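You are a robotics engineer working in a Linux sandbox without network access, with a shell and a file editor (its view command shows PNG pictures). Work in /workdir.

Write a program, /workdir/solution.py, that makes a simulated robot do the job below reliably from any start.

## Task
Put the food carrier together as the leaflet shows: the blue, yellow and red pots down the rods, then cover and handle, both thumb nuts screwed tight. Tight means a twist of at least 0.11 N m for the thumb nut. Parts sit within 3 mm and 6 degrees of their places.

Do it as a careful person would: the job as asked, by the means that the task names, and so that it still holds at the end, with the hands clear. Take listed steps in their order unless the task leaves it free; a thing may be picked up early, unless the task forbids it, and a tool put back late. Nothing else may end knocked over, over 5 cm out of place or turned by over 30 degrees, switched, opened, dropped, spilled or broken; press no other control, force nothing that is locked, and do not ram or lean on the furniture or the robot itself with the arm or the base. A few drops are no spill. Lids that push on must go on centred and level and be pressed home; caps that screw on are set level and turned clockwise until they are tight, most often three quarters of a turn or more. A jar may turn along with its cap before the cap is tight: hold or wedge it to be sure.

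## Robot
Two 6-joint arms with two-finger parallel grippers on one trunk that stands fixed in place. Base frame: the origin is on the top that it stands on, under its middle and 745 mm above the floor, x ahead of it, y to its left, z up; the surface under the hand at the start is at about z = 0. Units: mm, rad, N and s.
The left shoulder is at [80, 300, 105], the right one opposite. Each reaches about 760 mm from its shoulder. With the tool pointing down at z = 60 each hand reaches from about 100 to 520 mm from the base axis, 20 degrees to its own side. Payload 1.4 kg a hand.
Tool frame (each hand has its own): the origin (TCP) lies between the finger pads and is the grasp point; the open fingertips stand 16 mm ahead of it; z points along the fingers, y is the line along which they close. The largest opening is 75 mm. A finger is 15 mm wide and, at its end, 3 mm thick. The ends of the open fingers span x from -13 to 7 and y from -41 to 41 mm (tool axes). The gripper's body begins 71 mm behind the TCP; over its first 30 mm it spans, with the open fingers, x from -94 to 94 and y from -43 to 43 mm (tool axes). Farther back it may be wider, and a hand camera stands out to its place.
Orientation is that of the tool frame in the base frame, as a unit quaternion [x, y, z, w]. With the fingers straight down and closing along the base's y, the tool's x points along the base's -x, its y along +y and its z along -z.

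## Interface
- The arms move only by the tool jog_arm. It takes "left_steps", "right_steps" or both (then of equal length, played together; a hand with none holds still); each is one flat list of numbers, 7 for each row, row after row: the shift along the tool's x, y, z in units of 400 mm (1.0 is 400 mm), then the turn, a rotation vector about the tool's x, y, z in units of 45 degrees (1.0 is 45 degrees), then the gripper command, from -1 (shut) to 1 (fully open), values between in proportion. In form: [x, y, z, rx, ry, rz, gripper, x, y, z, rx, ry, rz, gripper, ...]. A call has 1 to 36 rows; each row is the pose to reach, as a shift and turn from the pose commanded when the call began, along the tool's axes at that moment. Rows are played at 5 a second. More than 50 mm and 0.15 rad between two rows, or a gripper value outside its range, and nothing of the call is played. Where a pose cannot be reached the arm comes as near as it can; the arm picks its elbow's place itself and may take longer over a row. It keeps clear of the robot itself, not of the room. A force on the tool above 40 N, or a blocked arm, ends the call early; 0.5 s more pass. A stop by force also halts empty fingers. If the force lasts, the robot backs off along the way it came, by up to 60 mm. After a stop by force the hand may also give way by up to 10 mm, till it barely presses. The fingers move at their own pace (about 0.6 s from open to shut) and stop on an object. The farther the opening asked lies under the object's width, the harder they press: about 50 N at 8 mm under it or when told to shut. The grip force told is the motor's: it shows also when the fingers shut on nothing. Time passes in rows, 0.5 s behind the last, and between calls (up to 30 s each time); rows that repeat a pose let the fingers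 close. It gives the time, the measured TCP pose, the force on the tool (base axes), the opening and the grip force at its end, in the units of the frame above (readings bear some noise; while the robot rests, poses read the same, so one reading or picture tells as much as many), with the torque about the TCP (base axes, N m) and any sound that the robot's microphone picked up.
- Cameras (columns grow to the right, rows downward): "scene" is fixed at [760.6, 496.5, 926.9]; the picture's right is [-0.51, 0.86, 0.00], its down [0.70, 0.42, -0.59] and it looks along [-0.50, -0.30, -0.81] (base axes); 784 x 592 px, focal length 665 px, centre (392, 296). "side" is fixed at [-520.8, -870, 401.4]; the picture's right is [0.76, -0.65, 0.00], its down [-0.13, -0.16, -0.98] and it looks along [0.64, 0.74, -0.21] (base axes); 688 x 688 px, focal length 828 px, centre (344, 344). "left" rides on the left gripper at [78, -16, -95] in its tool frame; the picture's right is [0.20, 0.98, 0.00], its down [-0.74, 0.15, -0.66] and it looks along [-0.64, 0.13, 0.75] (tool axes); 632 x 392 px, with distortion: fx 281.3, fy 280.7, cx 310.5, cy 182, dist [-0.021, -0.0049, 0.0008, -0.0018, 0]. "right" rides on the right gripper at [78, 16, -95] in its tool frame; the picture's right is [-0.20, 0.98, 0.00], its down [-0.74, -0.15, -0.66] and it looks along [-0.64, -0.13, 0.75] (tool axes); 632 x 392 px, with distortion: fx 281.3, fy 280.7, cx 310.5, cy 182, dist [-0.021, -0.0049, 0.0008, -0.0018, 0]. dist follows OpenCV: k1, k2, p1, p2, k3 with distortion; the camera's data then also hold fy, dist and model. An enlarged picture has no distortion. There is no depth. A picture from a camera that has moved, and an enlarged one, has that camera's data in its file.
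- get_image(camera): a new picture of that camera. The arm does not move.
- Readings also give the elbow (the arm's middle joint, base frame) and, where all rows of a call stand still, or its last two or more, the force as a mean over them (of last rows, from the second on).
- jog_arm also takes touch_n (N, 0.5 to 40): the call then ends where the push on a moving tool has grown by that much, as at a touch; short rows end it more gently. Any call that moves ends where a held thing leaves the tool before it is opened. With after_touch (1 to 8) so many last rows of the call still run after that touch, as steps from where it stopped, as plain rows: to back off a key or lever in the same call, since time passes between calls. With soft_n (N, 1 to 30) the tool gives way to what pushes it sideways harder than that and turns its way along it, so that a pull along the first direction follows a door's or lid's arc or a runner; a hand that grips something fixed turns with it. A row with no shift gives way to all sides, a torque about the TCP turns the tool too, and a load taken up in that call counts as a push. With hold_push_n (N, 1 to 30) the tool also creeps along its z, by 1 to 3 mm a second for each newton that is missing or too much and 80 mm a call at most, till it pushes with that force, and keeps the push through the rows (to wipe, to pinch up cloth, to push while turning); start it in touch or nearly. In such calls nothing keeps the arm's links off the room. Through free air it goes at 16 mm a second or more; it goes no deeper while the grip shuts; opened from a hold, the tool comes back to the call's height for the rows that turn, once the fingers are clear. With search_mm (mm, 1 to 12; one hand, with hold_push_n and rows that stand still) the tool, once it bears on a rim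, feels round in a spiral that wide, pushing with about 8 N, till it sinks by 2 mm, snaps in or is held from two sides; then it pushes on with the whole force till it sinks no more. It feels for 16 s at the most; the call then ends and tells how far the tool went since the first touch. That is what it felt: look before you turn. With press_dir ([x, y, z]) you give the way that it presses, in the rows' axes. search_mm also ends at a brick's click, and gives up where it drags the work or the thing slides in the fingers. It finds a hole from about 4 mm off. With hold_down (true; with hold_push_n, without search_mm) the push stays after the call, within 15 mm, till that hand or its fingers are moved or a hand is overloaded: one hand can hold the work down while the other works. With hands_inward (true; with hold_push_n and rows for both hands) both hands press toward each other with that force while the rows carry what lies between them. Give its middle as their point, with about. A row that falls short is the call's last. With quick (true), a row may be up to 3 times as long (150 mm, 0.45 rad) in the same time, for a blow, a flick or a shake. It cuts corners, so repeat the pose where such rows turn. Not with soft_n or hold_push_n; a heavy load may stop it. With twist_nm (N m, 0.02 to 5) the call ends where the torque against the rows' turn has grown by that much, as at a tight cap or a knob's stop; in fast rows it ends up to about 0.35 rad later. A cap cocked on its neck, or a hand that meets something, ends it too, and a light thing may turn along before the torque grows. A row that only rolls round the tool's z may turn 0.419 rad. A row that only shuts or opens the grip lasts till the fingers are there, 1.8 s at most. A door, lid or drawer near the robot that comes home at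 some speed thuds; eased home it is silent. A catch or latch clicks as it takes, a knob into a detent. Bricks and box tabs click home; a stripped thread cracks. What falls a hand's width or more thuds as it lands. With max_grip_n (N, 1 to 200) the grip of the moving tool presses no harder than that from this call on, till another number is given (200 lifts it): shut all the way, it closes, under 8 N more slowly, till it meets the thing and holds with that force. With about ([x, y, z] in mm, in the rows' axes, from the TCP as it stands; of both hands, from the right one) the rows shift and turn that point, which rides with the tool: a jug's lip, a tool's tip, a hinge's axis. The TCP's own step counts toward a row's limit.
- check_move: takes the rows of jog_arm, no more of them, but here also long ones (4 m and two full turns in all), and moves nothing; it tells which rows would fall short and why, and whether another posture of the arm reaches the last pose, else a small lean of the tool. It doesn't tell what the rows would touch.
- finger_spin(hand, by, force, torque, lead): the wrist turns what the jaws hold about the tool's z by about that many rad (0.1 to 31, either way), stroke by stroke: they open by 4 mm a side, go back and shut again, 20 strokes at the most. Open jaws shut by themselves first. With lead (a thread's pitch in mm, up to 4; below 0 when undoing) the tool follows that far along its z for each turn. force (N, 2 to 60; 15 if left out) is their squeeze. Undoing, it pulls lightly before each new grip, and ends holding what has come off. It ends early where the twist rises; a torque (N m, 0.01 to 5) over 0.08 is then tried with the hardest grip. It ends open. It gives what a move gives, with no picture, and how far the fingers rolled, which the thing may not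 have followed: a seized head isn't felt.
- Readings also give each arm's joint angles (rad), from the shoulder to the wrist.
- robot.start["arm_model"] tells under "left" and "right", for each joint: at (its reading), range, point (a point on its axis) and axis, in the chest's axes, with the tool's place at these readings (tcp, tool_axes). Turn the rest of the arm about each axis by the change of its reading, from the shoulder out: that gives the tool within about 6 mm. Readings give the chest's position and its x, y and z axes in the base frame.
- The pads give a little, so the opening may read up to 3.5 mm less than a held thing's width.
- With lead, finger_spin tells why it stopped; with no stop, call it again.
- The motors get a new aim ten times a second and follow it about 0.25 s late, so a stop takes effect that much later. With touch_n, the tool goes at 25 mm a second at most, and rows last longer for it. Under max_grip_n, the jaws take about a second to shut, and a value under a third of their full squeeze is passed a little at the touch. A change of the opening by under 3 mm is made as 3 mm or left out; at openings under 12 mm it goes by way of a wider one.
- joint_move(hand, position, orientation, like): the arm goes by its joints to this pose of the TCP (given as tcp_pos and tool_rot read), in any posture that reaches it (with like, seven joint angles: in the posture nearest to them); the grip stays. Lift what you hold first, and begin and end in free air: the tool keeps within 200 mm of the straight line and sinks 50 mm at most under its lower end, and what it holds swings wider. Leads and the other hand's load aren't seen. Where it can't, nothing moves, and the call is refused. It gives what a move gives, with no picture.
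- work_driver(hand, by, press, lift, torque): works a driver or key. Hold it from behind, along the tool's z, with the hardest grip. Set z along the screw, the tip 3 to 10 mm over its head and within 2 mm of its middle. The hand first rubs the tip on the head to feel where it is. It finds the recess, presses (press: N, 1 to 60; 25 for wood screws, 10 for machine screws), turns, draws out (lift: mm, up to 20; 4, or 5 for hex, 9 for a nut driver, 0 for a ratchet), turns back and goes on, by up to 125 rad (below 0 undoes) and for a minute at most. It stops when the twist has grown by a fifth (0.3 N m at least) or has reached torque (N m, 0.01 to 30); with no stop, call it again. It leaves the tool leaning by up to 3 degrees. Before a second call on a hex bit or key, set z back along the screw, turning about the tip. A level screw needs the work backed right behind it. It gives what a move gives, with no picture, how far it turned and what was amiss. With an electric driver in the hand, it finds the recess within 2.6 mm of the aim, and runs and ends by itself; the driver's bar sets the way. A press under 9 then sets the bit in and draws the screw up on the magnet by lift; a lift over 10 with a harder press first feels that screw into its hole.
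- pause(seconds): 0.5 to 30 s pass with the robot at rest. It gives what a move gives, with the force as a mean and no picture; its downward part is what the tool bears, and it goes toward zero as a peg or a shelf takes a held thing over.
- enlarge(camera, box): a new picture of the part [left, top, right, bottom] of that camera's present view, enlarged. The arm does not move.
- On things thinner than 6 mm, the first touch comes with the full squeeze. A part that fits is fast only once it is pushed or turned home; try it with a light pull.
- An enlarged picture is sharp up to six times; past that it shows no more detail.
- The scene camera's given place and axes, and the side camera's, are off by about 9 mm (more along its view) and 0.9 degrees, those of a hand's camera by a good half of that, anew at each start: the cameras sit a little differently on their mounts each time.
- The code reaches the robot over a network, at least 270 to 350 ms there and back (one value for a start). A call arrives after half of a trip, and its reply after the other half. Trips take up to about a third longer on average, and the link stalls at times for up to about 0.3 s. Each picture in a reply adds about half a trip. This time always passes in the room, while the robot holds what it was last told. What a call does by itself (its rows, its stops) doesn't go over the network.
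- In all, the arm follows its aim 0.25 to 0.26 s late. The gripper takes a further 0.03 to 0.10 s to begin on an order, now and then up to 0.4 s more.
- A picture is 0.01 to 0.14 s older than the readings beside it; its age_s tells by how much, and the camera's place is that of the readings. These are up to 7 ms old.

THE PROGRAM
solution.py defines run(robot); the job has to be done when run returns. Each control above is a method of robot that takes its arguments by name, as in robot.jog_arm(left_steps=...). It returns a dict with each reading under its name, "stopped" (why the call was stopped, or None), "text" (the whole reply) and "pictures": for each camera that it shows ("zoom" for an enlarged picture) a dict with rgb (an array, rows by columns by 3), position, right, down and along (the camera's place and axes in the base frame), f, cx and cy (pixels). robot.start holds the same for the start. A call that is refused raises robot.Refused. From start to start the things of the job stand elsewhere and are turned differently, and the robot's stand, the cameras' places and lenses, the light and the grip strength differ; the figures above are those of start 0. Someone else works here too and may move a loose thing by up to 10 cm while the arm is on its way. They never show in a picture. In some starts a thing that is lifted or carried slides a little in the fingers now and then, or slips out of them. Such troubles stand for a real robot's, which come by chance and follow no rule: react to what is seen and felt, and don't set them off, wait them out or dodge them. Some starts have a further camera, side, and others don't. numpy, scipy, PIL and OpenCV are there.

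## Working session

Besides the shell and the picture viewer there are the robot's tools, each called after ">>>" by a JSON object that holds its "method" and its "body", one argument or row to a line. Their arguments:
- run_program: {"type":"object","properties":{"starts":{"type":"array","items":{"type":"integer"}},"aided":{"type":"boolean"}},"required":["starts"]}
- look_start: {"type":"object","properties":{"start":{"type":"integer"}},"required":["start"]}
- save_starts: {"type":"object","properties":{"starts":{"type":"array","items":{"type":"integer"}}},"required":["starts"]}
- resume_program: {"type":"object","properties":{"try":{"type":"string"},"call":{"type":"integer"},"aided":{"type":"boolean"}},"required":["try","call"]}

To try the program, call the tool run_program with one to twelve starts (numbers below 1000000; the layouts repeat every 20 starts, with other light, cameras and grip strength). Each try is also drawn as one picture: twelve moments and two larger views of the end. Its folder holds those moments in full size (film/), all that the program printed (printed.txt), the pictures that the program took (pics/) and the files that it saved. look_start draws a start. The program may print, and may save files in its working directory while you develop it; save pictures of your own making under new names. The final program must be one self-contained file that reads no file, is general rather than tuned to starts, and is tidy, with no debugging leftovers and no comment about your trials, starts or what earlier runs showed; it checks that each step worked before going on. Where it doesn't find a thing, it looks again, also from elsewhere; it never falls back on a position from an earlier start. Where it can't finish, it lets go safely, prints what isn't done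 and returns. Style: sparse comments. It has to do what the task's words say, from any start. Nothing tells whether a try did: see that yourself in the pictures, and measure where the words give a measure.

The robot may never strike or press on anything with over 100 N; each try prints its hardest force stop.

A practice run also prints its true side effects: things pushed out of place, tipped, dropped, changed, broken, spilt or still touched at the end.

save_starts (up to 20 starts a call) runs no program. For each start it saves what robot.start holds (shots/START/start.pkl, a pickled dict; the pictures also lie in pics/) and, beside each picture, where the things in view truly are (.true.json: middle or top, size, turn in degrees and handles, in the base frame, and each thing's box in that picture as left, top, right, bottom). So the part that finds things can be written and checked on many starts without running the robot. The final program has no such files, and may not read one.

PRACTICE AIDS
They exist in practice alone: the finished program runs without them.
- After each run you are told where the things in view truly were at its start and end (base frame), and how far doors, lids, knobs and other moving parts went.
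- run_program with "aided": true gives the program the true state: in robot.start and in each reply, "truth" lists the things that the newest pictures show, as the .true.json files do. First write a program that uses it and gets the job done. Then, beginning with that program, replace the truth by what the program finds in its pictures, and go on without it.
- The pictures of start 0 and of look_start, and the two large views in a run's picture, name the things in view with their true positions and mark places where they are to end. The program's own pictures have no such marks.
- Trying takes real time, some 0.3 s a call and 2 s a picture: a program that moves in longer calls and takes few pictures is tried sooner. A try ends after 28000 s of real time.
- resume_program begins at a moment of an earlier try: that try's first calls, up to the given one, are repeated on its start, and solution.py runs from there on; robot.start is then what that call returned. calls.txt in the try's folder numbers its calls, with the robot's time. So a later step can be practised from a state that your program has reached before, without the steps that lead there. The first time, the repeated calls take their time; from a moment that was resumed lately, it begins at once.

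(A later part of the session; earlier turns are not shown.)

>>> {"method": "run_program", "body": {
  "starts": [320,321,322,324,325,326,328,332,333,337],
  "aided": true
}}

```text
start 320: the program ran to its end; ended at 788 s after 394 calls; force stops 0; side effects: tiffin yoke is still touched; picture: runs/043_start320/film.png
truly, at the start (base frame, mm): carrier frame middle [389.0, 76.0, 76.0], turned 127.0 degrees; blue enamel pot middle [320.0, -133.0, 27.0], turned 0.0 degrees; yellow enamel pot middle [308.0, 550.0, 27.0], turned 0.0 degrees; red enamel pot middle [307.0, 400.0, 27.0], turned 0.0 degrees; enamel cover middle [320.0, -283.0, 20.0], turned 0.0 degrees; carrying handle middle [442.0, 475.0, 32.0], turned -90.0 degrees; thumb nut middle [452.0, -148.0, 13.0], turned -90.0 degrees; thumb nut middle [452.0, -228.0, 13.0], turned -90.0 degrees; cover tray middle [355.0, -208.0, 6.0], turned -90.0 degrees; pot tray middle [342.0, 475.0, 6.0], turned -90.0 degrees; food carrier leaflet middle [605.0, 127.0, 133.0], turned -90.0 degrees; pane tray middle [200.0, -203.0, -149.0], turned -90.0 degrees
truly, at the end (base frame, mm): carrier frame middle [389.0, 76.0, 76.0], turned 127.0 degrees; blue enamel pot middle [390.0, 75.0, 28.0], turned -53.0 degrees; yellow enamel pot middle [389.0, 75.0, 68.0], turned -53.0 degrees; red enamel pot middle [388.0, 76.0, 108.0], turned -53.0 degrees; enamel cover middle [389.0, 77.0, 138.0], turned 127.0 degrees; carrying handle middle [289.0, -335.0, 242.0], turned 164.0 degrees; thumb nut middle [452.0, -148.0, 13.0], turned -90.0 degrees; thumb nut middle [452.0, -228.0, 13.0], turned -90.0 degrees; cover tray middle [355.0, -208.0, 6.0], turned -90.0 degrees; pot tray middle [342.0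, 475.0, 6.0], turned -90.0 degrees; balcony door left sash middle [289.0, 741.0, 362.0], slid to 0.0 (shut 0.0, open 600.0); pane tray middle [200.0, -203.0, -149.0], turned -90.0 degrees
truly, parts that move: balcony door left sash slides from 0 (shut) to 600 (open) mm: 0 at the start, 0 to 0 on the way, 0 at the end

start 321: the program ran to its end; ended at 629 s after 322 calls; force stops 0; side effects: none; picture: runs/043_start321/film.png
truly, at the start (base frame, mm): carrier frame middle [389.0, 165.0, 76.0], turned -72.0 degrees; blue enamel pot middle [320.0, -83.0, 27.0], turned 0.0 degrees; yellow enamel pot middle [305.0, 605.0, 27.0], turned 2.0 degrees; red enamel pot middle [310.0, 455.0, 27.0], turned 2.0 degrees; enamel cover middle [320.0, -233.0, 20.0], turned 0.0 degrees; carrying handle middle [443.0, 535.0, 32.0], turned -88.0 degrees; thumb nut middle [452.0, -98.0, 13.0], turned -90.0 degrees; thumb nut middle [452.0, -178.0, 13.0], turned -90.0 degrees; cover tray middle [355.0, -158.0, 6.0], turned -90.0 degrees; food carrier leaflet middle [609.0, 262.0, 133.0], turned -91.0 degrees; pot tray middle [343.0, 532.0, 6.0], turned -88.0 degrees; pane tray middle [200.0, -153.0, -149.0], turned -90.0 degrees
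truly, at the end (base frame, mm): carrier frame middle [389.0, 165.0, 76.0], turned -72.0 degrees; blue enamel pot middle [390.0, 164.0, 28.0], turned -72.0 degrees; yellow enamel pot middle [390.0, 166.0, 68.0], turned -72.0 degrees; red enamel pot middle [390.0, 165.0, 108.0], turned -72.0 degrees; enamel cover middle [390.0, 165.0, 138.0], turned 108.0 degrees; carrying handle middle [314.0, -183.0, 32.0], turned 75.0 degrees; thumb nut middle [452.0, -98.0, 13.0], turned -90.0 degrees; thumb nut middle [452.0, -178.0, 13.0], turned -90.0 degrees; pot tray middle [343.0, 532.0, 6.0], turned -88.0 degrees; cover tray middle [355.0, -158.0, 6.0], turned -90.0 degrees; food carrier leaflet middle [609.0, 262.0, 133.0], turned -91.0 degrees; balcony door left sash middle [289.0, 791.0, 362.0], slid to 0.0 (shut 0.0, open 600.0)
truly, parts that move: balcony door left sash slides from 0 (shut) to 600 (open) mm: 0 at the start, 0 to 0 on the way, 0 at the end

start 322: the program ran to its end; ended at 1280 s after 641 calls; force stops 0; side effects: none; picture: runs/043_start322/film.png
truly, at the start (base frame, mm): carrier frame middle [389.0, 120.0, 76.0], turned -177.0 degrees; blue enamel pot middle [317.0, -117.0, 27.0], turned 1.0 degrees; yellow enamel pot middle [308.0, 553.0, 27.0], turned 2.0 degrees; red enamel pot middle [313.0, 403.0, 27.0], turned 2.0 degrees; enamel cover middle [319.0, -267.0, 20.0], turned 1.0 degrees; carrying handle middle [445.0, 482.0, 32.0], turned -88.0 degrees; thumb nut middle [449.0, -130.0, 13.0], turned -89.0 degrees; thumb nut middle [450.0, -210.0, 13.0], turned -89.0 degrees; cover tray middle [353.0, -192.0, 6.0], turned -89.0 degrees; pot tray middle [345.0, 479.0, 6.0], turned -88.0 degrees; grooved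 pillar middle [296.0, -313.0, -110.0], turned -90.0 degrees; food carrier leaflet middle [611.0, 113.0, 133.0], turned -90.0 degrees; grooved pillar middle [232.0, -313.0, -110.0], turned -90.0 degrees; folded teal t-shirt middle [506.0, -198.0, -127.0], turned -89.0 degrees; folded teal t-shirt middle [505.0, -206.0, -148.0], turned -91.0 degrees; linen tray middle [505.0, -203.0, -157.0], turned -90.0 degrees
truly, at the end (base frame, mm): carrier frame middle [389.0, 120.0, 76.0], turned -177.0 degrees; blue enamel pot middle [390.0, 120.0, 28.0], turned 3.0 degrees; yellow enamel pot middle [390.0, 119.0, 68.0], turned 2.0 degrees; red enamel pot middle [389.0, 119.0, 108.0], turned 3.0 degrees; enamel cover middle [390.0, 121.0, 138.0], turned 3.0 degrees; carrying handle middle [515.0, 485.0, 27.0], turned -88.0 degrees; thumb nut middle [449.0, -130.0, 13.0], turned -89.0 degrees; thumb nut middle [450.0, -210.0, 13.0], turned -89.0 degrees; pot tray middle [345.0, 479.0, 6.0], turned -88.0 degrees; balcony door left sash middle [289.0, 741.0, 362.0], slid to 0.0 (shut 0.0, open 600.0); cover tray middle [353.0, -192.0, 6.0], turned -89.0 degrees; grooved pillar middle [296.0, -313.0, -110.0], turned -90.0 degrees; grooved pillar middle [232.0, -313.0, -110.0], turned -90.0 degrees
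truly, parts that move: balcony door left sash slides from 0 (shut) to 600 (open) mm: 0 at the start, 0 to 0 on the way, 0 at the end; brown carton front bottom flap turns from 90 (shut) to 0 (open) degrees: 0 at the start, 0 to 0 on the way, 0 at the end

start 324: the program ran to its end; ended at 479 s after 294 calls; force stops 0; side effects: none; picture: runs/043_start324/film.png
truly, at the start (base frame, mm): carrier frame middle [394.0, 165.0, 76.0], turned -116.0 degrees; blue enamel pot middle [318.0, -89.0, 27.0], turned -1.0 degrees; yellow enamel pot middle [320.0, 587.0, 27.0], turned 0.0 degrees; red enamel pot middle [320.0, 437.0, 27.0], turned 0.0 degrees; enamel cover middle [317.0, -239.0, 20.0], turned -1.0 degrees; carrying handle middle [455.0, 512.0, 32.0], turned -90.0 degrees; thumb nut middle [450.0, -105.0, 13.0], turned -91.0 degrees; thumb nut middle [449.0, -185.0, 13.0], turned -91.0 degrees; cover tray middle [353.0, -164.0, 6.0], turned -91.0 degrees; pot tray middle [355.0, 512.0, 6.0], turned -90.0 degrees; balcony door left sash middle [289.0, 791.0, 362.0], slid to 0.0 (shut 0.0, open 600.0)
truly, at the end (base frame, mm): carrier frame middle [394.0, 165.0, 76.0], turned -116.0 degrees; blue enamel pot middle [393.0, 164.0, 28.0], turned 64.0 degrees; yellow enamel pot middle [395.0, 164.0, 68.0], turned -116.0 degrees; red enamel pot middle [394.0, 164.0, 108.0], turned 64.0 degrees; enamel cover middle [395.0, 166.0, 138.0], turned 64.0 degrees; carrying handle middle [394.0, 165.0, 164.0], turned -116.0 degrees; thumb nut middle [450.0, -105.0, 13.0], turned -91.0 degrees; thumb nut middle [449.0, -185.0, 13.0], turned -91.0 degrees; pot tray middle [355.0, 512.0, 6.0], turned -90.0 degrees; cover tray middle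 [353.0, -164.0, 6.0], turned -91.0 degrees; food carrier leaflet middle [607.0, 172.0, 133.0], turned -89.0 degrees; balcony door left sash middle [289.0, 791.0, 362.0], slid to 0.0 (shut 0.0, open 600.0)
truly, parts that move: balcony door left sash slides from 0 (shut) to 600 (open) mm: 0 at the start, 0 to 0 on the way, 0 at the end

start 325: the program ran to its end; ended at 674 s after 345 calls; force stops 0; side effects: none; picture: runs/043_start325/film.png
truly, at the start (base frame, mm): carrier frame middle [385.0, 116.0, 76.0], turned 9.0 degrees; blue enamel pot middle [320.0, -133.0, 27.0], turned 0.0 degrees; yellow enamel pot middle [310.0, 545.0, 27.0], turned -2.0 degrees; red enamel pot middle [279.0, 397.0, 27.0], turned -173.0 degrees; enamel cover middle [320.0, -283.0, 20.0], turned 0.0 degrees; carrying handle middle [442.0, 465.0, 32.0], turned -92.0 degrees; thumb nut middle [452.0, -148.0, 13.0], turned -90.0 degrees; thumb nut middle [452.0, -228.0, 13.0], turned -90.0 degrees; cover tray middle [355.0, -208.0, 6.0], turned -90.0 degrees; pot tray middle [342.0, 469.0, 6.0], turned -92.0 degrees; food carrier leaflet middle [605.0, 127.0, 133.0], turned -90.0 degrees
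truly, at the end (base frame, mm): carrier frame middle [385.0, 116.0, 76.0], turned 9.0 degrees; blue enamel pot middle [385.0, 116.0, 28.0], turned 9.0 degrees; yellow enamel pot middle [385.0, 117.0, 68.0], turned 9.0 degrees; red enamel pot middle [386.0, 116.0, 108.0], turned -171.0 degrees; enamel cover middle [386.0, 116.0, 138.0], turned 9.0 degrees; carrying handle middle [385.0, 116.0, 164.0], turned 9.0 degrees; thumb nut middle [452.0, -148.0, 13.0], turned -90.0 degrees; thumb nut middle [452.0, -228.0, 13.0], turned -90.0 degrees; pot tray middle [342.0, 469.0, 6.0], turned -92.0 degrees; cover tray middle [355.0, -208.0, 6.0], turned -90.0 degrees; balcony door left sash middle [289.0, 741.0, 362.0], slid to 0.0 (shut 0.0, open 600.0); food carrier leaflet middle [605.0, 127.0, 133.0], turned -90.0 degrees
truly, parts that move: balcony door left sash slides from 0 (shut) to 600 (open) mm: 0 at the start, 0 to 0 on the way, 0 at the end

start 326: the program ran to its end; ended at 581 s after 344 calls; force stops 0; side effects: none; picture: runs/043_start326/film.png
truly, at the start (base frame, mm): carrier frame middle [367.0, 98.0, 76.0], turned 98.0 degrees; blue enamel pot middle [316.0, -105.0, 27.0], turned 0.0 degrees; yellow enamel pot middle [310.0, 547.0, 27.0], turned -2.0 degrees; red enamel pot middle [303.0, 397.0, 27.0], turned -2.0 degrees; enamel cover middle [316.0, -255.0, 20.0], turned 0.0 degrees; carrying handle middle [441.0, 467.0, 32.0], turned -92.0 degrees; thumb nut middle [448.0, -119.0, 13.0], turned -90.0 degrees; thumb nut middle [448.0, -199.0, 13.0], turned -90.0 degrees; cover tray middle [351.0, -180.0, 6.0], turned -90.0 degrees; pot tray middle [341.0, 471.0, 6.0], turned -92.0 degrees; folded teal t-shirt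 middle [506.0, -198.0, -127.0], turned -89.0 degrees; food carrier leaflet middle [610.0, 95.0, 133.0], turned -90.0 degrees; folded teal t-shirt middle [505.0, -206.0, -148.0], turned -91.0 degrees; linen tray middle [505.0, -203.0, -157.0], turned -90.0 degrees; label tray middle [210.0, 497.0, -157.0], turned -90.0 degrees; brown carton left bottom flap middle [90.0, 272.0, -155.0], turned to 0.0 degrees (shut 90.0, open 0.0)
truly, at the end (base frame, mm): carrier frame middle [367.0, 98.0, 76.0], turned 98.0 degrees; blue enamel pot middle [368.0, 99.0, 28.0], turned 98.0 degrees; yellow enamel pot middle [368.0, 97.0, 68.0], turned -82.0 degrees; red enamel pot middle [368.0, 97.0, 108.0], turned -82.0 degrees; enamel cover middle [367.0, 100.0, 138.0], turned 98.0 degrees; carrying handle middle [368.0, 98.0, 164.0], turned 98.0 degrees; thumb nut middle [448.0, -119.0, 13.0], turned -90.0 degrees; thumb nut middle [448.0, -199.0, 13.0], turned -90.0 degrees; pot tray middle [342.0, 471.0, 6.0], turned -92.0 degrees; cover tray middle [351.0, -180.0, 6.0], turned -90.0 degrees; balcony door left sash middle [289.0, 741.0, 362.0], slid to 0.0 (shut 0.0, open 600.0)
truly, parts that move: brown carton left bottom flap turns from 90 (shut) to 0 (open) degrees: 0 at the start, 0 to 0 on the way, 0 at the end; balcony door left sash slides from 0 (shut) to 600 (open) mm: 0 at the start, 0 to 0 on the way, 0 at the end; brown carton front bottom flap turns from 90 (shut) to 0 (open) degrees: 0 at the start, 0 to 0 on the way, 0 at the end

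start 328: the program ran to its end; ended at 570 s after 316 calls; force stops 0; side effects: none; picture: runs/043_start328/film.png
truly, at the start (base frame, mm): carrier frame middle [375.0, 75.0, 76.0], turned -88.0 degrees; blue enamel pot middle [320.0, -133.0, 27.0], turned 0.0 degrees; yellow enamel pot middle [320.0, 537.0, 27.0], turned 0.0 degrees; red enamel pot middle [320.0, 387.0, 27.0], turned 0.0 degrees; enamel cover middle [320.0, -283.0, 20.0], turned 0.0 degrees; carrying handle middle [455.0, 462.0, 32.0], turned -90.0 degrees; thumb nut middle [452.0, -148.0, 13.0], turned -90.0 degrees; thumb nut middle [452.0, -228.0, 13.0], turned -90.0 degrees; cover tray middle [355.0, -208.0, 6.0], turned -90.0 degrees; pot tray middle [355.0, 462.0, 6.0], turned -90.0 degrees; food carrier leaflet middle [605.0, 127.0, 133.0], turned -90.0 degrees
truly, at the end (base frame, mm): carrier frame middle [375.0, 75.0, 76.0], turned -88.0 degrees; blue enamel pot middle [375.0, 76.0, 28.0], turned 91.0 degrees; yellow enamel pot middle [374.0, 74.0, 68.0], turned -88.0 degrees; red enamel pot middle [375.0, 74.0, 108.0], turned -88.0 degrees; enamel cover middle [376.0, 76.0, 138.0], turned 92.0 degrees; carrying handle middle [375.0, 74.0, 164.0], turned 91.0 degrees; thumb nut middle [452.0, -148.0, 13.0], turned -90.0 degrees; thumb nut middle [452.0, -228.0, 13.0], turned -90.0 degrees; pot tray middle [355.0, 462.0, 6.0], turned -90.0 degrees; cover tray middle [355.0, -208.0, 6.0], turned -90.0 degrees; balcony door left sash middle [289.0, 741.0, 362.0], slid to 0.0 (shut 0.0, open 600.0); food carrier leaflet middle [605.0, 127.0, 133.0], turned -90.0 degrees
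truly, parts that move: balcony door left sash slides from 0 (shut) to 600 (open) mm: 0 at the start, 0 to 0 on the way, 0 at the end

start 332: the program ran to its end; ended at 504 s after 275 calls; force stops 0; side effects: none; picture: runs/043_start332/film.png
truly, at the start (base frame, mm): carrier frame middle [377.0, 164.0, 76.0], turned -96.0 degrees; blue enamel pot middle [320.0, -133.0, 27.0], turned 0.0 degrees; yellow enamel pot middle [320.0, 537.0, 27.0], turned 0.0 degrees; red enamel pot middle [320.0, 387.0, 27.0], turned 0.0 degrees; enamel cover middle [320.0, -283.0, 20.0], turned 0.0 degrees; carrying handle middle [455.0, 462.0, 32.0], turned -90.0 degrees; thumb nut middle [452.0, -148.0, 13.0], turned -90.0 degrees; thumb nut middle [452.0, -228.0, 13.0], turned -90.0 degrees; cover tray middle [355.0, -208.0, 6.0], turned -90.0 degrees; pot tray middle [355.0, 462.0, 6.0], turned -90.0 degrees; grooved pillar middle [296.0, -313.0, -110.0], turned -90.0 degrees; food carrier leaflet middle [607.0, 132.0, 133.0], turned -90.0 degrees; grooved pillar middle [232.0, -313.0, -110.0], turned -90.0 degrees; folded teal t-shirt middle [505.0, -206.0, -148.0], turned -91.0 degrees; linen tray middle [505.0, -203.0, -157.0], turned -90.0 degrees; grooved pillar middle [168.0, -313.0, -110.0], turned -90.0 degrees
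truly, at the end (base frame, mm): carrier frame middle [377.0, 165.0, 76.0], turned -96.0 degrees; blue enamel pot middle [377.0, 165.0, 28.0], turned 84.0 degrees; yellow enamel pot middle [377.0, 165.0, 68.0], turned -96.0 degrees; red enamel pot middle [378.0, 164.0, 108.0], turned -96.0 degrees; enamel cover middle [378.0, 164.0, 138.0], turned 84.0 degrees; carrying handle middle [378.0, 164.0, 164.0], turned -96.0 degrees; thumb nut middle [452.0, -148.0, 13.0], turned -90.0 degrees; thumb nut middle [452.0, -228.0, 13.0], turned -90.0 degrees; pot tray middle [355.0, 462.0, 6.0], turned -90.0 degrees; cover tray middle [355.0, -208.0, 6.0], turned -90.0 degrees; grooved pillar middle [296.0, -313.0, -110.0], turned -90.0 degrees; grooved pillar middle [232.0, -313.0, -110.0], turned -90.0 degrees; grooved pillar middle [168.0, -313.0, -110.0], turned -90.0 degrees; balcony door left sash middle [289.0, 741.0, 362.0], slid to 0.0 (shut 0.0, open 600.0); food carrier leaflet middle [607.0, 132.0, 133.0], turned -90.0 degrees
truly, parts that move: balcony door left sash slides from 0 (shut) to 600 (open) mm: 0 at the start, 0 to 0 on the way, 0 at the end

start 333: the program ran to its end; ended at 714 s after 402 calls; force stops 0; side effects: none; picture: runs/043_start333/film.png
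truly, at the start (base frame, mm): carrier frame middle [368.0, 158.0, 76.0], turned -81.0 degrees; blue enamel pot middle [320.0, -133.0, 27.0], turned 0.0 degrees; yellow enamel pot middle [320.0, 537.0, 27.0], turned 0.0 degrees; red enamel pot middle [320.0, 387.0, 27.0], turned 0.0 degrees; enamel cover middle [320.0, -283.0, 20.0], turned 0.0 degrees; carrying handle middle [455.0, 462.0, 32.0], turned -90.0 degrees; thumb nut middle [452.0, -148.0, 13.0], turned -90.0 degrees; thumb nut middle [452.0, -228.0, 13.0], turned -90.0 degrees; cover tray middle [355.0, -208.0, 6.0], turned -90.0 degrees; pot tray middle [355.0, 462.0, 6.0], turned -90.0 degrees; grooved pillar middle [296.0, -313.0, -110.0], turned -90.0 degrees; food carrier leaflet middle [609.0, 120.0, 133.0], turned -90.0 degrees; grooved pillar middle [232.0, -313.0, -110.0], turned -90.0 degrees; folded teal t-shirt middle [505.0, -206.0, -148.0], turned -91.0 degrees; linen tray middle [505.0, -203.0, -157.0], turned -90.0 degrees; grooved pillar middle [168.0, -313.0, -110.0], turned -90.0 degrees
truly, at the end (base frame, mm): carrier frame middle [368.0, 158.0, 76.0], turned -80.0 degrees; blue enamel pot middle [369.0, 157.0, 28.0], turned -80.0 degrees; yellow enamel pot middle [369.0, 157.0, 68.0], turned -80.0 degrees; red enamel pot middle [369.0, 157.0, 108.0], turned -80.0 degrees; enamel cover middle [369.0, 158.0, 138.0], turned 100.0 degrees; carrying handle middle [367.0, 158.0, 164.0], turned -81.0 degrees; thumb nut middle [452.0, -148.0, 13.0], turned -90.0 degrees; thumb nut middle [452.0, -228.0, 13.0], turned -90.0 degrees; pot tray middle [355.0, 462.0, 6.0], turned -90.0 degrees; cover tray middle [355.0, -208.0, 6.0], turned -90.0 degrees; grooved pillar middle [296.0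, -313.0, -110.0], turned -90.0 degrees; grooved pillar middle [232.0, -313.0, -110.0], turned -90.0 degrees; grooved pillar middle [168.0, -313.0, -110.0], turned -90.0 degrees; balcony door left sash middle [289.0, 741.0, 362.0], slid to 0.0 (shut 0.0, open 600.0); pane tray middle [200.0, -203.0, -149.0], turned -90.0 degrees; food carrier leaflet middle [609.0, 120.0, 133.0], turned -90.0 degrees
truly, parts that move: balcony door left sash slides from 0 (shut) to 600 (open) mm: 0 at the start, 0 to 0 on the way, 0 at the end

start 337: the program ran to its end; ended at 634 s after 348 calls; force stops 0; side effects: none; picture: runs/043_start337/film.png
truly, at the start (base frame, mm): carrier frame middle [395.0, 165.0, 76.0], turned 90.0 degrees; blue enamel pot middle [320.0, -133.0, 27.0], turned 0.0 degrees; yellow enamel pot middle [320.0, 537.0, 27.0], turned 0.0 degrees; red enamel pot middle [320.0, 387.0, 27.0], turned 0.0 degrees; enamel cover middle [320.0, -283.0, 20.0], turned 0.0 degrees; carrying handle middle [455.0, 462.0, 32.0], turned -90.0 degrees; thumb nut middle [452.0, -148.0, 13.0], turned -90.0 degrees; thumb nut middle [452.0, -228.0, 13.0], turned -90.0 degrees; cover tray middle [355.0, -208.0, 6.0], turned -90.0 degrees; pot tray middle [355.0, 462.0, 6.0], turned -90.0 degrees; food carrier leaflet middle [605.0, 127.0, 133.0], turned -90.0 degrees
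truly, at the end (base frame, mm): carrier frame middle [394.0, 165.0, 76.0], turned 89.0 degrees; blue enamel pot middle [395.0, 166.0, 28.0], turned 89.0 degrees; yellow enamel pot middle [395.0, 164.0, 68.0], turned -91.0 degrees; red enamel pot middle [395.0, 164.0, 108.0], turned -91.0 degrees; enamel cover middle [395.0, 166.0, 138.0], turned 89.0 degrees; carrying handle middle [395.0, 166.0, 164.0], turned -91.0 degrees; thumb nut middle [452.0, -148.0, 13.0], turned -90.0 degrees; thumb nut middle [452.0, -228.0, 13.0], turned -90.0 degrees; pot tray middle [355.0, 462.0, 6.0], turned -90.0 degrees; cover tray middle [355.0, -208.0, 6.0], turned -90.0 degrees; balcony door left sash middle [289.0, 741.0, 362.0], slid to 0.0 (shut 0.0, open 600.0); food carrier leaflet middle [605.0, 127.0, 133.0], turned -90.0 degrees
truly, parts that move: balcony door left sash slides from 0 (shut) to 600 (open) mm: 0 at the start, 0 to 0 on the way, 0 at the end
```

```bash
cd /workdir && cp tmp/solution_042.py solution.py; cat tmp/brief.sh; for s in 320 321 322 324 325 326 328 332 333 337; do echo "=== $s"; awk '/CHECKPOINT cover/{f=1} f' runs/043_start$s/log.txt | grep -E "PRINT|SABOT|LEAN|STEP|TAKE|held|SETTLED|STAYED|TROUBLE|CRASH|found|!!|Error" | cut -c1-210 | head -48; done
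```

```text
#!/bin/sh
# brief.sh run start [pattern]
f=/workdir/runs/$1_start$2/log.txt
grep -E "${3:-PRINT|TROUBLE|!!|CRASH|SOUND|TRAYS|SETTLED|FIND|TIGHT|Error|SURVEY}" $f | cut -c1-${4:-210}
=== 320
  364 c209 STEP handle (440.9 471.4 5.2 yaw 89.6 tilt 0.0) [-1, 0, 1] -1 left pitch 30 0.2s
  377 c213 STEP handle (440.7 471.5 4.9 yaw 89.5 tilt 0.0) [-1, 0, 1] -1 left pitch 30 0.2s
  377 c213 TAKE handle left (440.7 471.5 4.9 yaw 89.5 tilt 0.0) TRUE [442.0, 475.0, 32.0] yaw -90.0 tilt 0 err [-1.3 -3.5 -0.1]
  401 c224 held 16.9 [-0.3 -0.7  0.2] [ 0.4 -0.4 -0.2]
  411 c226 SABOTAGE drop -0.8 (479.5 472.3 50.7 yaw 89.5 tilt 46.4)
  415 c228 PRINT handle: sabotage
  415 c228 TROUBLE at thread < mount < repeated
  422 c232 found handle (474.9 462.8 21.1 yaw 90.0 tilt 106.6) nan TRUE [505.0, 467.0, 18.0] yaw -90.0 tilt 107 err [-4.2 -4.4 -4.6]
  422 c232 STEP handle (474.9 462.8 21.1 yaw 90.0 tilt 106.6) [-1, 0, 1] 1 left pitch 175 0.7s
  437 c243 found handle (474.7 462.7 20.7 yaw 90.0 tilt 106.6) nan TRUE [505.0, 467.0, 18.0] yaw -90.0 tilt 107 err [-4.4 -4.4 -5. ]
  460 c253 found handle (475.4 462.5 22.2 yaw 89.8 tilt 106.7) nan TRUE [505.0, 467.0, 18.0] yaw -90.0 tilt 107 err [-3.8 -4.7 -3.6]
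  474 c258 STEP handle (477.4 462.4 26.7 yaw 89.6 tilt 106.9) [-1, 0, 1] 1 left pitch 170 0.7s
  474 c258 TAKE handle left (477.4 462.4 26.7 yaw 89.6 tilt 106.9) TRUE [505.0, 467.0, 18.0] yaw -90.0 tilt 107 err [-1.7 -4.8  0.9]
  486 c260 PRINT handle: it is no longer where it was
  486 c260 TROUBLE at take < fetch < mount < repeated
  494 c263 STEP handle (477.4 462.4 26.7 yaw 89.6 tilt 106.9) [-1, 0, 1] 1 left pitch 170 0.7s
  526 c278 found handle (531.3 436.4 12.5 yaw 89.2 tilt 91.2) nan TRUE [564.0, 438.0, 12.0] yaw -90.0 tilt 91 err [-5.7 -2.  -0.1]
  534 c283 STEP handle (535.7 433.8 13.7 yaw 89.4 tilt 91.0) [-1, 0, 1] 1 left pitch 170 1.0s
  534 c283 TAKE handle left (535.7 433.8 13.7 yaw 89.4 tilt 91.0) TRUE [564.0, 438.0, 12.0] yaw -90.0 tilt 91 err [-1.3 -4.5  1.3]
  562 c296 held 16.7 [ 1.8  0.1 -0.7] [ 4.5  0.3 12. ]
  562 c296 STEP handle (180.9 59.1 11.4 yaw 45.0 tilt 90.0) [-1, 0] -1 right pitch -0 0.3s
  578 c300 LEAN 10 handle table
  581 c301 STEP handle (180.9 59.1 11.4 yaw 45.0 tilt 90.0) [-1, 0, 1] -1 right pitch -0 0.3s
  604 c309 found handle (181.1 65.3 12.4 yaw 43.5 tilt 91.1) nan TRUE [204.0, 48.0, 12.0] yaw -136.0 tilt 91 err [-4.3 -2.3 -0.1]
  623 c316 found handle (181.3 65.3 12.6 yaw 43.5 tilt 91.2) nan TRUE [204.0, 48.0, 12.0] yaw -136.0 tilt 91 err [-4.1 -2.3  0.1]
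  631 c320 PRINT handle: cannot get a close look at the handle
  631 c320 TROUBLE at inspect < fetch < mount < repeated
  642 c324 found handle (181.3 65.3 12.5 yaw 43.5 tilt 91.1) nan TRUE [204.0, 48.0, 12.0] yaw -136.0 tilt 91 err [-4.1 -2.3  0. ]
  642 c324 STEP handle (181.3 65.3 12.5 yaw 43.5 tilt 91.1) [-1, 0, 1] -1 right pitch -0 0.3s
  661 c331 found handle (181.5 65.3 12.7 yaw 43.5 tilt 91.1) nan TRUE [204.0, 48.0, 12.0] yaw -136.0 tilt 91 err [-4.  -2.3  0.2]
  679 c338 found handle (181.4 65.2 12.6 yaw 43.5 tilt 91.1) nan TRUE [204.0, 48.0, 12.0] yaw -136.0 tilt 91 err [-4.1 -2.4  0. ]
  688 c343 STEP handle (179.6 64.2 10.6 yaw 43.4 tilt 91.7) [-1, 0, 1] -1 right pitch -0 0.1s
  688 c343 TAKE handle right (179.6 64.2 10.6 yaw 43.4 tilt 91.7) TRUE [204.0, 48.0, 12.0] yaw -136.0 tilt 91 err [-5.8 -3.4 -2.2]
  707 c352 held 16.9 [ 0.1  0.6 -0.1] [-0.6  0.  -0.2]
  707 c353 STEP handle (260.0 100.0 0.0 yaw 90.0 tilt 0.0) [-1] -1 left pitch 30 0.3s
  719 c356 !! ['right hand out of reach, approached as far as the arm can: row 3 (row 3: the arm would meet the other arm; short by 5.0 mm and 0.0 rad)'] | gap 16.7 F [2.1, -3.0, 0.3] (247.3 97.5 90.6 yaw -90.8
  719 c356 PRINT handle: the right arm was out of reach
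  719 c356 TROUBLE at send < play < glide < set_down < thread < thread < mount < repeated
  728 c361 !! ['left hand out of reach, approached as far as the arm can: row 2 (row 2: the arm would meet the other arm; short by 19.0 mm and 0.017 rad)'] | gap 27.9 F [-1.1, 1.6, -0.6] (256.6 349.5 284.8 yaw 
  728 c361 PRINT handle: the left arm was out of reach
  728 c361 TROUBLE at send < play < travel < park < thread < thread < mount < repeated
  732 c364 !! ['left hand out of reach, approached as far as the arm can: row 1 (row 1: the arm would meet the other arm; short by 3.0 mm and 0.0 rad)'] | gap 27.9 F [-1.2, 1.7, -2.8] (256.7 349.3 284.7 yaw -16
  737 c367 !! ['left hand out of reach, approached as far as the arm can: row 3 (row 3: the arm would meet the other arm; short by 6.0 mm and 0.0 rad)'] | gap 27.9 F [1.3, 2.9, 2.7] (254.1 351.1 287.5 yaw -164.
  737 c367 PRINT handle: the left arm was out of reach
  737 c367 TROUBLE at send < play < travel < park < thread < thread < mount < repeated
  741 c370 !! ['left hand out of reach, approached as far as the arm can: row 1 (row 1: the arm would meet the other arm; short by 6.0 mm and 0.0 rad)'] | gap 27.9 F [0.6, -0.2, 3.1] (254.1 351.0 287.3 yaw -164
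  742 c371 !! ['left hand out of reach, approached as far as the arm can: row 1 (row 1: the arm would meet the other arm; short by 6.0 mm and 0.0 rad)'] | gap 27.9 F [1.3, 1.9, 2.2] (254.1 351.0 287.3 yaw -164.
  748 c374 !! ['left hand out of reach, approached as far as the arm can: row 3 (row 3: the arm would meet the other arm; short by 13.0 mm and 0.0 rad)'] | gap 27.9 F [0.9, 3.0, 2.1] (264.2 353.9 312.9 yaw -163
=== 321
  415 c231 STEP handle (448.5 535.9 5.1 yaw 91.6 tilt 0.0) [-1, 0, 1] -1 left pitch 40 0.2s
  430 c235 STEP handle (448.6 535.9 5.2 yaw 91.7 tilt 0.1) [-1, 0, 1] -1 left pitch 40 0.2s
  430 c235 TAKE handle left (448.6 535.9 5.2 yaw 91.7 tilt 0.1) TRUE [443.0, 535.0, 32.0] yaw -88.0 tilt 0 err [5.6 0.8 0.2]
  448 c244 held 16.8 [-0.6 -0.6  0.7] [ 0.2 -0.2  0.4]
  458 c246 SABOTAGE drop -0.8 (482.5 540.3 46.0 yaw 91.9 tilt 45.7)
  462 c248 PRINT handle: sabotage
  462 c248 TROUBLE at thread < mount < repeated
  474 c254 found handle (469.9 540.1 18.6 yaw -89.0 tilt 91.8) nan TRUE [436.0, 539.0, 17.0] yaw -89.0 tilt 91 err [7.  0.7 0.7]
  474 c254 STEP handle (469.9 540.1 18.6 yaw -89.0 tilt 91.8) [-1, 0, 1] -1 left pitch -0 0.1s
  481 c259 STEP handle (469.4 540.7 17.3 yaw -89.0 tilt 91.3) [-1, 0, 1] -1 left pitch -0 0.1s
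  481 c259 TAKE handle left (469.4 540.7 17.3 yaw -89.0 tilt 91.3) TRUE [436.0, 539.0, 17.0] yaw -89.0 tilt 91 err [ 6.4  1.2 -0.3]
  510 c272 held 16.8 [-0.4 -0.9 -0.5] [-0.7  0.1  0.5]
  510 c273 STEP handle (320.0 -180.0 5.0 yaw 75.0 tilt 0.0) [-1] -1 left pitch 30 0.2s
  530 c278 LEAN 81 handle table
  532 c279 PRINT handle: it cannot go on as it is held
  532 c279 TROUBLE at thread < thread < mount < repeated
  542 c284 STEP handle (320.0 -180.0 5.0 yaw 75.0 tilt 0.0) [-1, 0, 1] -1 left pitch 30 0.2s
  542 c284 PRINT handle: no free path for the right arm
  542 c284 TROUBLE at travel < park < look_from_near < inspect < fetch < mount < repeated
  548 c287 !! ["left hand out of reach, approached as far as the arm can: row 5 (row 5: the arm would meet the robot's body; short by 6.0 mm and 0.0 rad)"] | gap 27.8 F [0.5, -2.7, -1.5] (217.1 -149.9 69.9 yaw 
  554 c290 STEP handle (320.0 -180.0 5.0 yaw 75.0 tilt 0.0) [-1, 0, 1] -1 left pitch 30 0.2s
  554 c290 PRINT handle: no free path for the right arm
  554 c290 TROUBLE at travel < park < look_from_near < inspect < fetch < mount < repeated
  564 c294 STEP handle (320.0 -180.0 5.0 yaw 75.0 tilt 0.0) [-1, 0, 1] -1 left pitch 30 0.2s
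  564 c294 PRINT handle: no free path for the right arm
  564 c294 TROUBLE at travel < park < look_from_near < inspect < fetch < mount < repeated
  572 c297 !! ["left hand out of reach, approached as far as the arm can: row 14 (row 14: the arm would meet the robot's body; short by 4.0 mm and 0.0 rad)"] | gap 27.8 F [3.2, 2.5, 0.6] (143.4 -128.4 99.7 yaw 
  573 c298 !! ["left hand out of reach, approached as far as the arm can: row 2 (row 2: the arm would meet the robot's body; short by 5.0 mm and 0.017 rad)"] | gap 27.8 F [2.9, 2.1, 0.1] (143.3 -128.4 99.7 yaw 
  578 c300 STEP handle (320.0 -180.0 5.0 yaw 75.0 tilt 0.0) [-1, 0, 1] -1 left pitch 30 0.2s
  578 c300 PRINT handle: no free path for the right arm
  578 c300 TROUBLE at travel < park < look_from_near < inspect < fetch < mount < repeated
  587 c303 !! ["left hand out of reach, approached as far as the arm can: row 17 (row 17: the arm would meet the robot's body; short by 3.0 mm and 0.0 rad)"] | gap 27.8 F [3.4, 2.9, 0.9] (136.0 -126.4 132.2 yaw
  590 c305 STEP handle (320.0 -180.0 5.0 yaw 75.0 tilt 0.0) [-1, 0, 1] -1 left pitch 30 0.2s
  590 c305 PRINT handle: no free path for the right arm
  590 c305 TROUBLE at travel < park < look_from_near < inspect < fetch < mount < repeated
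  595 c308 !! ["left hand out of reach, approached as far as the arm can: row 1 (row 1: the arm would meet the robot's body; short by 3.0 mm and 0.017 rad)"] | gap 27.8 F [0.0, 0.1, 0.6] (137.7 -128.4 132.8 yaw
  597 c309 !! ["left hand out of reach, approached as far as the arm can: row 1 (row 1: the arm would meet the robot's body; short by 6.0 mm and 0.017 rad)"] | gap 27.8 F [-0.1, -0.9, 1.3] (137.7 -128.4 132.8 y
  600 c311 STEP handle (320.0 -180.0 5.0 yaw 75.0 tilt 0.0) [-1, 0, 1] -1 left pitch 30 0.2s
  600 c311 PRINT handle: no free path for the right arm
  600 c311 TROUBLE at travel < park < look_from_near < inspect < fetch < mount < repeated
  607 c314 !! ["left hand out of reach, approached as far as the arm can: row 8 (row 8: the arm would meet the robot's body; short by 3.0 mm and 0.0 rad)"] | gap 27.8 F [3.3, 3.4, -0.9] (126.9 -126.2 164.9 yaw 
  611 c316 STEP handle (320.0 -180.0 5.0 yaw 75.0 tilt 0.0) [-1, 0, 1] -1 left pitch 30 0.2s
  611 c316 PRINT handle: no free path for the right arm
  611 c316 TROUBLE at travel < park < look_from_near < inspect < fetch < mount < repeated
  619 c320 PRINT Not done: the handle is not in its place. Not on the rods: handle, first thumb nut, second thumb nut. The nuts may not be tight.
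=== 322
  367 c215 STEP handle (440.9 481.7 5.1 yaw 92.0 tilt 0.0) [-1, 0, 1] -1 left pitch 25 0.2s
  380 c219 STEP handle (441.0 481.7 5.2 yaw 92.1 tilt 0.1) [-1, 0, 1] -1 left pitch 25 0.2s
  380 c219 TAKE handle left (441.0 481.7 5.2 yaw 92.1 tilt 0.1) TRUE [445.0, 482.0, 32.0] yaw -88.0 tilt 0 err [-4.  -0.4  0.2]
  399 c229 held 17.0 [-2.  -0.4  1.4] [-0.4 -0.5 -0.3]
  410 c231 SABOTAGE drop -0.8 (473.7 483.0 45.8 yaw 92.1 tilt 44.7)
  414 c233 PRINT handle: sabotage
  414 c233 TROUBLE at thread < mount < repeated
  738 c389 found handle (693.1 -614.3 13.1 yaw 122.2 tilt 82.4) nan TRUE [515.0, 485.0, 27.0] yaw -88.0 tilt 180 err [  200.5 -1084.7   -10.3]
  738 c389 STEP handle (693.1 -614.3 13.1 yaw 122.2 tilt 82.4) [-1, 0, 1] none 0.0s
 1057 c547 PRINT handle: cannot find the handle
 1057 c547 TROUBLE at survey < inspect < fetch < mount < repeated
 1279 c641 CRASH Traceback (most recent call last):
    if STATE["calls"] > 640: raise RuntimeError("test too long")
RuntimeError: test too long
=== 324
  385 c240 STEP handle (452.8 514.3 5.1 yaw 90.4 tilt 0.0) [-1, 0, 1] -1 left pitch 10 0.2s
  399 c244 STEP handle (452.8 514.2 5.1 yaw 90.5 tilt 0.0) [-1, 0, 1] -1 left pitch 10 0.2s
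  399 c244 TAKE handle left (452.8 514.2 5.1 yaw 90.5 tilt 0.0) TRUE [455.0, 512.0, 32.0] yaw -90.0 tilt 0 err [-2.2  2.2  0.1]
  416 c254 held 16.8 [-0.7 -0.2 -0.1] [0.3 0.5 0.4]
  459 c286 LEAN 27 handle rods
  462 c290 SETTLED handle True frame (394.8 167.4 -0.1 yaw 64.3 tilt 0.1) TRUE [394.0, 165.0, 164.0] yaw -116.0 tilt 0 err [0.9 2.1 0.3]
  477 c294 SETTLED handle True frame (394.7 167.4 -0.1 yaw 64.3 tilt 0.1) TRUE [394.0, 165.0, 164.0] yaw -116.0 tilt 0 err [0.8 2.1 0.3]
  477 c294 STAYED True TRUE [394.0, 165.0, 164.0] yaw -116.0 tilt 0 err [0.8 2.1 0.3]
  477 c294 PRINT The food carrier is put together; the thumb nuts are tight at 0.00 and 0.00 N m.
=== 325
  412 c230 STEP handle (444.2 466.0 5.2 yaw 88.0 tilt 0.0) [-1, 0, 1] -1 left pitch 25 0.2s
  426 c234 STEP handle (443.9 466.1 4.9 yaw 87.9 tilt 0.0) [-1, 0, 1] -1 left pitch 25 0.2s
  426 c234 TAKE handle left (443.9 466.1 4.9 yaw 87.9 tilt 0.0) TRUE [442.0, 465.0, 32.0] yaw -92.0 tilt 0 err [ 1.9  1.1 -0.1]
  453 c247 held 16.7 [ 0.6 -0.2  1.2] [-1.4 -0.2 -0.1]
  463 c249 SABOTAGE drop -0.8 (479.5 466.4 50.8 yaw 87.8 tilt 44.5)
  468 c251 PRINT handle: sabotage
  468 c251 TROUBLE at thread < mount < repeated
  508 c271 found handle (451.7 470.7 19.1 yaw 87.1 tilt 79.8) nan TRUE [476.0, 469.0, 22.0] yaw -93.0 tilt 79 err [2.3 0.4 1.9]
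  508 c271 STEP handle (451.7 470.7 19.1 yaw 87.1 tilt 79.8) [-1, 0, 1] -1 left pitch 5 0.1s
  517 c276 STEP handle (451.5 471.9 17.2 yaw 87.0 tilt 79.3) [-1, 0, 1] -1 left pitch 5 0.1s
  517 c276 TAKE handle left (451.5 471.9 17.2 yaw 87.0 tilt 79.3) TRUE [476.0, 469.0, 22.0] yaw -93.0 tilt 79 err [1.9 1.5 0.2]
  545 c288 held 16.7 [-0.3  0.4 -0. ] [-2.2 -0.1  0.1]
  545 c289 STEP handle (233.5 63.4 11.4 yaw -30.0 tilt 90.0) [-1, 0] -1 right pitch -0 0.3s
  566 c294 LEAN 3 handle table
  569 c295 PRINT handle: it cannot go on as it is held
  569 c295 TROUBLE at thread < thread < mount < repeated
  571 c296 STEP handle (233.5 63.4 11.4 yaw -30.0 tilt 90.0) [-1, 0, 1] -1 right pitch -0 0.3s
  583 c302 STEP handle (233.9 64.6 11.3 yaw -30.1 tilt 90.7) [-1, 0, 1] -1 right pitch -0 0.2s
  583 c302 TAKE handle right (233.9 64.6 11.3 yaw -30.1 tilt 90.7) TRUE [219.0, 41.0, 12.0] yaw 150.0 tilt 91 err [ 1.3  0.2 -1. ]
  604 c311 held 16.7 [-0.3  0.1 -0.1] [-0.8  0.  -0.5]
  649 c336 LEAN 89 handle rods
  652 c340 SETTLED handle True frame (387.2 116.7 -0.1 yaw 9.4 tilt 0.0) TRUE [385.0, 116.0, 164.0] yaw 9.0 tilt 0 err [2.2 0.8 0.3]
  671 c345 SETTLED handle True frame (387.1 116.7 -0.1 yaw 9.4 tilt 0.0) TRUE [385.0, 116.0, 164.0] yaw 9.0 tilt 0 err [2.1 0.8 0.3]
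  671 c345 STAYED True TRUE [385.0, 116.0, 164.0] yaw 9.0 tilt 0 err [2.1 0.8 0.3]
  671 c345 PRINT The food carrier is put together; the thumb nuts are tight at 0.00 and 0.00 N m.
=== 326
  412 c252 STEP handle (446.0 465.2 5.2 yaw 87.6 tilt 0.0) [-1, 0, 1] -1 left pitch 40 0.2s
  424 c256 STEP handle (446.3 465.3 5.6 yaw 87.6 tilt 0.0) [-1, 0, 1] -1 left pitch 40 0.2s
  424 c256 TAKE handle left (446.3 465.3 5.6 yaw 87.6 tilt 0.0) TRUE [441.0, 467.0, 32.0] yaw -92.0 tilt 0 err [ 5.3 -1.7  0.6]
  443 c265 held 16.8 [-0.6 -0.5  0.4] [ 0.3 -0.1  0.2]
  453 c267 SABOTAGE drop -0.8 (479.7 463.9 43.6 yaw 87.5 tilt 45.8)
  457 c269 PRINT handle: sabotage
  457 c269 TROUBLE at thread < mount < repeated
  469 c275 found handle (472.4 463.8 6.1 yaw 87.5 tilt 0.2) nan TRUE [467.0, 465.0, 32.0] yaw -93.0 tilt 0 err [ 5.5 -1.1  1.1]
  469 c275 STEP handle (472.4 463.8 6.1 yaw 87.5 tilt 0.2) [-1, 0, 1] -1 left pitch 40 0.2s
  476 c280 STEP handle (472.6 463.9 6.3 yaw 87.5 tilt 0.0) [-1, 0, 1] -1 left pitch 40 0.2s
  476 c280 TAKE handle left (472.6 463.9 6.3 yaw 87.5 tilt 0.0) TRUE [467.0, 465.0, 32.0] yaw -93.0 tilt 0 err [ 5.6 -1.1  1.3]
  502 c291 held 16.8 [-0.6 -0.1 -0.4] [1.5 0.6 0.2]
  562 c336 LEAN 2 handle rods
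  565 c340 SETTLED handle True frame (372.3 97.0 -0.1 yaw 97.6 tilt 0.1) TRUE [368.0, 98.0, 164.0] yaw 98.0 tilt 0 err [ 4.1 -0.9  0.3]
  578 c344 SETTLED handle True frame (372.2 96.9 -0.1 yaw 97.7 tilt 0.1) TRUE [368.0, 98.0, 164.0] yaw 98.0 tilt 0 err [ 4.  -1.   0.3]
  578 c344 STAYED True TRUE [368.0, 98.0, 164.0] yaw 98.0 tilt 0 err [ 4.  -1.   0.3]
  578 c344 PRINT The food carrier is put together; the thumb nuts are tight at 0.00 and 0.00 N m.
=== 328
  423 c246 STEP handle (459.3 458.6 5.2 yaw 89.6 tilt 0.0) [-1, 0, 1] -1 left pitch 40 0.2s
  436 c250 STEP handle (459.3 458.6 5.5 yaw 89.6 tilt 0.0) [-1, 0, 1] -1 left pitch 40 0.2s
  436 c250 TAKE handle left (459.3 458.6 5.5 yaw 89.6 tilt 0.0) TRUE [455.0, 462.0, 32.0] yaw -90.0 tilt 0 err [ 4.3 -3.4  0.5]
  456 c259 held 16.8 [-0.1 -0.5  0.5] [0.4 0.2 0.3]
  466 c261 SABOTAGE drop -0.8 (491.0 460.6 43.6 yaw 89.7 tilt 45.2)
  470 c263 PRINT handle: sabotage
  470 c263 TROUBLE at thread < mount < repeated
  481 c269 found handle (472.2 459.2 6.9 yaw 86.9 tilt 0.1) nan TRUE [468.0, 463.0, 32.0] yaw -93.0 tilt 0 err [ 4.2 -3.8  1.9]
  481 c269 STEP handle (472.2 459.2 6.9 yaw 86.9 tilt 0.1) [-1, 0, 1] -1 left pitch 40 0.2s
  489 c274 STEP handle (471.9 459.0 5.9 yaw 87.0 tilt 0.3) [-1, 0, 1] -1 left pitch 40 0.2s
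  489 c274 TAKE handle left (471.9 459.0 5.9 yaw 87.0 tilt 0.3) TRUE [468.0, 463.0, 32.0] yaw -93.0 tilt 0 err [ 4.  -4.   0.9]
  509 c283 held 16.8 [-0.7 -0.6  1.4] [0.1 0.1 0.2]
  550 c308 LEAN 0 handle rods
  553 c312 SETTLED handle True frame (376.5 71.1 -0.1 yaw 91.1 tilt 0.0) TRUE [375.0, 74.0, 164.0] yaw 91.0 tilt 0 err [ 1.6 -2.8  0.3]
  566 c316 SETTLED handle True frame (376.5 71.1 -0.1 yaw 91.1 tilt 0.0) TRUE [375.0, 74.0, 164.0] yaw 91.0 tilt 0 err [ 1.6 -2.8  0.3]
  566 c316 STAYED True TRUE [375.0, 74.0, 164.0] yaw 91.0 tilt 0 err [ 1.6 -2.8  0.3]
  566 c316 PRINT The food carrier is put together; the thumb nuts are tight at 0.00 and 0.00 N m.
=== 332
  412 c225 STEP handle (450.0 462.4 5.1 yaw 90.1 tilt 0.0) [-1, 0, 1] -1 left pitch -5 0.2s
  424 c229 STEP handle (449.9 462.4 5.1 yaw 90.2 tilt 0.1) [-1, 0, 1] -1 left pitch -5 0.2s
  424 c229 TAKE handle left (449.9 462.4 5.1 yaw 90.2 tilt 0.1) TRUE [455.0, 462.0, 32.0] yaw -90.0 tilt 0 err [-5.1  0.4  0.1]
  444 c239 held 16.7 [-0.5  0.2  0.3] [-0.3  0.1  0.4]
  484 c267 LEAN 26 handle rods
  487 c271 SETTLED handle True frame (373.2 164.7 0.0 yaw 84.3 tilt 0.1) TRUE [378.0, 164.0, 164.0] yaw -96.0 tilt 0 err [-4.9  0.4  0.4]
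  501 c275 SETTLED handle True frame (373.2 164.7 0.0 yaw 84.3 tilt 0.1) TRUE [378.0, 164.0, 164.0] yaw -96.0 tilt 0 err [-4.9  0.4  0.4]
  501 c275 STAYED True TRUE [378.0, 164.0, 164.0] yaw -96.0 tilt 0 err [-4.9  0.4  0.4]
  501 c275 PRINT The food carrier is put together; the thumb nuts are tight at 0.00 and 0.00 N m.
=== 333
  545 c315 STEP handle (454.6 465.0 5.2 yaw 89.7 tilt 0.0) [-1, 0, 1] -1 left pitch 40 0.2s
  558 c319 STEP handle (454.4 465.1 5.0 yaw 89.8 tilt 0.0) [-1, 0, 1] -1 left pitch 40 0.2s
  558 c319 TAKE handle left (454.4 465.1 5.0 yaw 89.8 tilt 0.0) TRUE [455.0, 462.0, 32.0] yaw -90.0 tilt 0 err [-0.6  3.1  0. ]
  582 c332 held 16.9 [-0.4 -0.5  0. ] [0.4 0.1 0.1]
  601 c336 SABOTAGE drop -0.8 (298.0 -182.0 52.7 yaw -44.7 tilt 45.8)
  605 c338 PRINT handle: sabotage
  605 c338 TROUBLE at thread < mount < repeated
  616 c344 found handle (301.2 -178.6 19.8 yaw -44.2 tilt 91.4) nan TRUE [283.0, -202.0, 17.0] yaw 136.0 tilt 91 err [-0.6  4.   2.2]
  616 c344 STEP handle (301.2 -178.6 19.8 yaw -44.2 tilt 91.4) [-1, 0, 1] -1 right pitch 5 0.1s
  624 c349 STEP handle (298.6 -179.9 16.9 yaw -44.3 tilt 91.1) [-1, 0, 1] -1 right pitch 5 0.1s
  624 c349 TAKE handle right (298.6 -179.9 16.9 yaw -44.3 tilt 91.1) TRUE [283.0, -202.0, 17.0] yaw 136.0 tilt 91 err [-3.2  2.8 -0.6]
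  649 c360 held 16.6 [ 0.9 -0.6  0.1] [-0.3 -0.2 -0.1]
  698 c396 LEAN 89 handle rods
  701 c399 SETTLED handle True frame (366.2 161.1 -0.1 yaw 99.4 tilt 0.0) TRUE [367.0, 158.0, 164.0] yaw -81.0 tilt 0 err [-0.7  3.1  0.3]
  711 c402 SETTLED handle True frame (366.3 161.1 -0.1 yaw 99.4 tilt 0.0) TRUE [367.0, 158.0, 164.0] yaw -81.0 tilt 0 err [-0.7  3.1  0.3]
  711 c402 STAYED True TRUE [367.0, 158.0, 164.0] yaw -81.0 tilt 0 err [-0.7  3.1  0.3]
  711 c402 PRINT The food carrier is put together; the thumb nuts are tight at 0.00 and 0.00 N m.
=== 337
  409 c235 STEP handle (437.5 462.7 5.0 yaw 90.5 tilt 0.0) [-1, 0, 1] -1 left pitch -10 0.2s
  421 c239 STEP handle (437.6 462.9 4.9 yaw 90.6 tilt 0.1) [-1, 0, 1] -1 left pitch -10 0.2s
  421 c239 TAKE handle left (437.6 462.9 4.9 yaw 90.6 tilt 0.1) TRUE [455.0, 462.0, 32.0] yaw -90.0 tilt 0 err [-17.3   0.9  -0.1]
  437 c248 held 16.9 [-0.3 -0.2  0.3] [1.3 0.1 0.1]
  447 c250 SABOTAGE drop -0.8 (470.7 462.6 51.3 yaw 90.2 tilt 46.8)
  451 c252 PRINT handle: sabotage
  451 c252 TROUBLE at thread < mount < repeated
  488 c273 found handle (473.6 459.4 24.7 yaw 91.1 tilt 106.2) nan TRUE [517.0, 459.0, 19.0] yaw -89.0 tilt 107 err [-17.5   0.8  -1.9]
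  488 c273 STEP handle (473.6 459.4 24.7 yaw 91.1 tilt 106.2) [-1, 0, 1] 1 left pitch 175 0.9s
  496 c278 STEP handle (473.1 459.2 26.3 yaw 91.4 tilt 107.0) [-1, 0, 1] 1 left pitch 175 0.8s
  496 c278 TAKE handle left (473.1 459.2 26.3 yaw 91.4 tilt 107.0) TRUE [517.0, 459.0, 19.0] yaw -89.0 tilt 107 err [-18.1   0.8  -0.5]
  523 c289 held 16.7 [ 0.5 -0.9  0.3] [0.1 0.3 0.1]
  523 c289 STEP handle (236.6 53.5 11.4 yaw 60.0 tilt 90.0) [-1, 0] -1 right pitch 10 0.3s
  540 c293 LEAN 19 handle table
  543 c294 STEP handle (236.6 53.5 11.4 yaw 60.0 tilt 90.0) [-1, 0, 1] -1 right pitch 10 0.3s
  558 c300 STEP handle (240.4 51.1 11.7 yaw 59.0 tilt 91.7) [-1, 0, 1] -1 right pitch 10 0.1s
  558 c300 TAKE handle right (240.4 51.1 11.7 yaw 59.0 tilt 91.7) TRUE [278.0, 38.0, 12.0] yaw -121.0 tilt 91 err [-14.4  -0.8  -1.1]
  577 c310 held 16.6 [ 0.6  0.2 -0.4] [-0.9  0.1 -0.6]
  618 c342 LEAN 90 handle rods
  621 c345 SETTLED handle True frame (378.7 165.4 0.0 yaw 89.8 tilt 0.1) TRUE [395.0, 166.0, 164.0] yaw -91.0 tilt 0 err [-16.5  -0.8   0.4]
  631 c348 SETTLED handle True frame (378.6 165.4 0.0 yaw 89.8 tilt 0.1) TRUE [395.0, 166.0, 164.0] yaw -91.0 tilt 0 err [-16.6  -0.9   0.4]
  631 c348 STAYED True TRUE [395.0, 166.0, 164.0] yaw -91.0 tilt 0 err [-16.6  -0.9   0.4]
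  631 c348 PRINT The food carrier is put together; the thumb nuts are tight at 0.00 and 0.00 N m.
```

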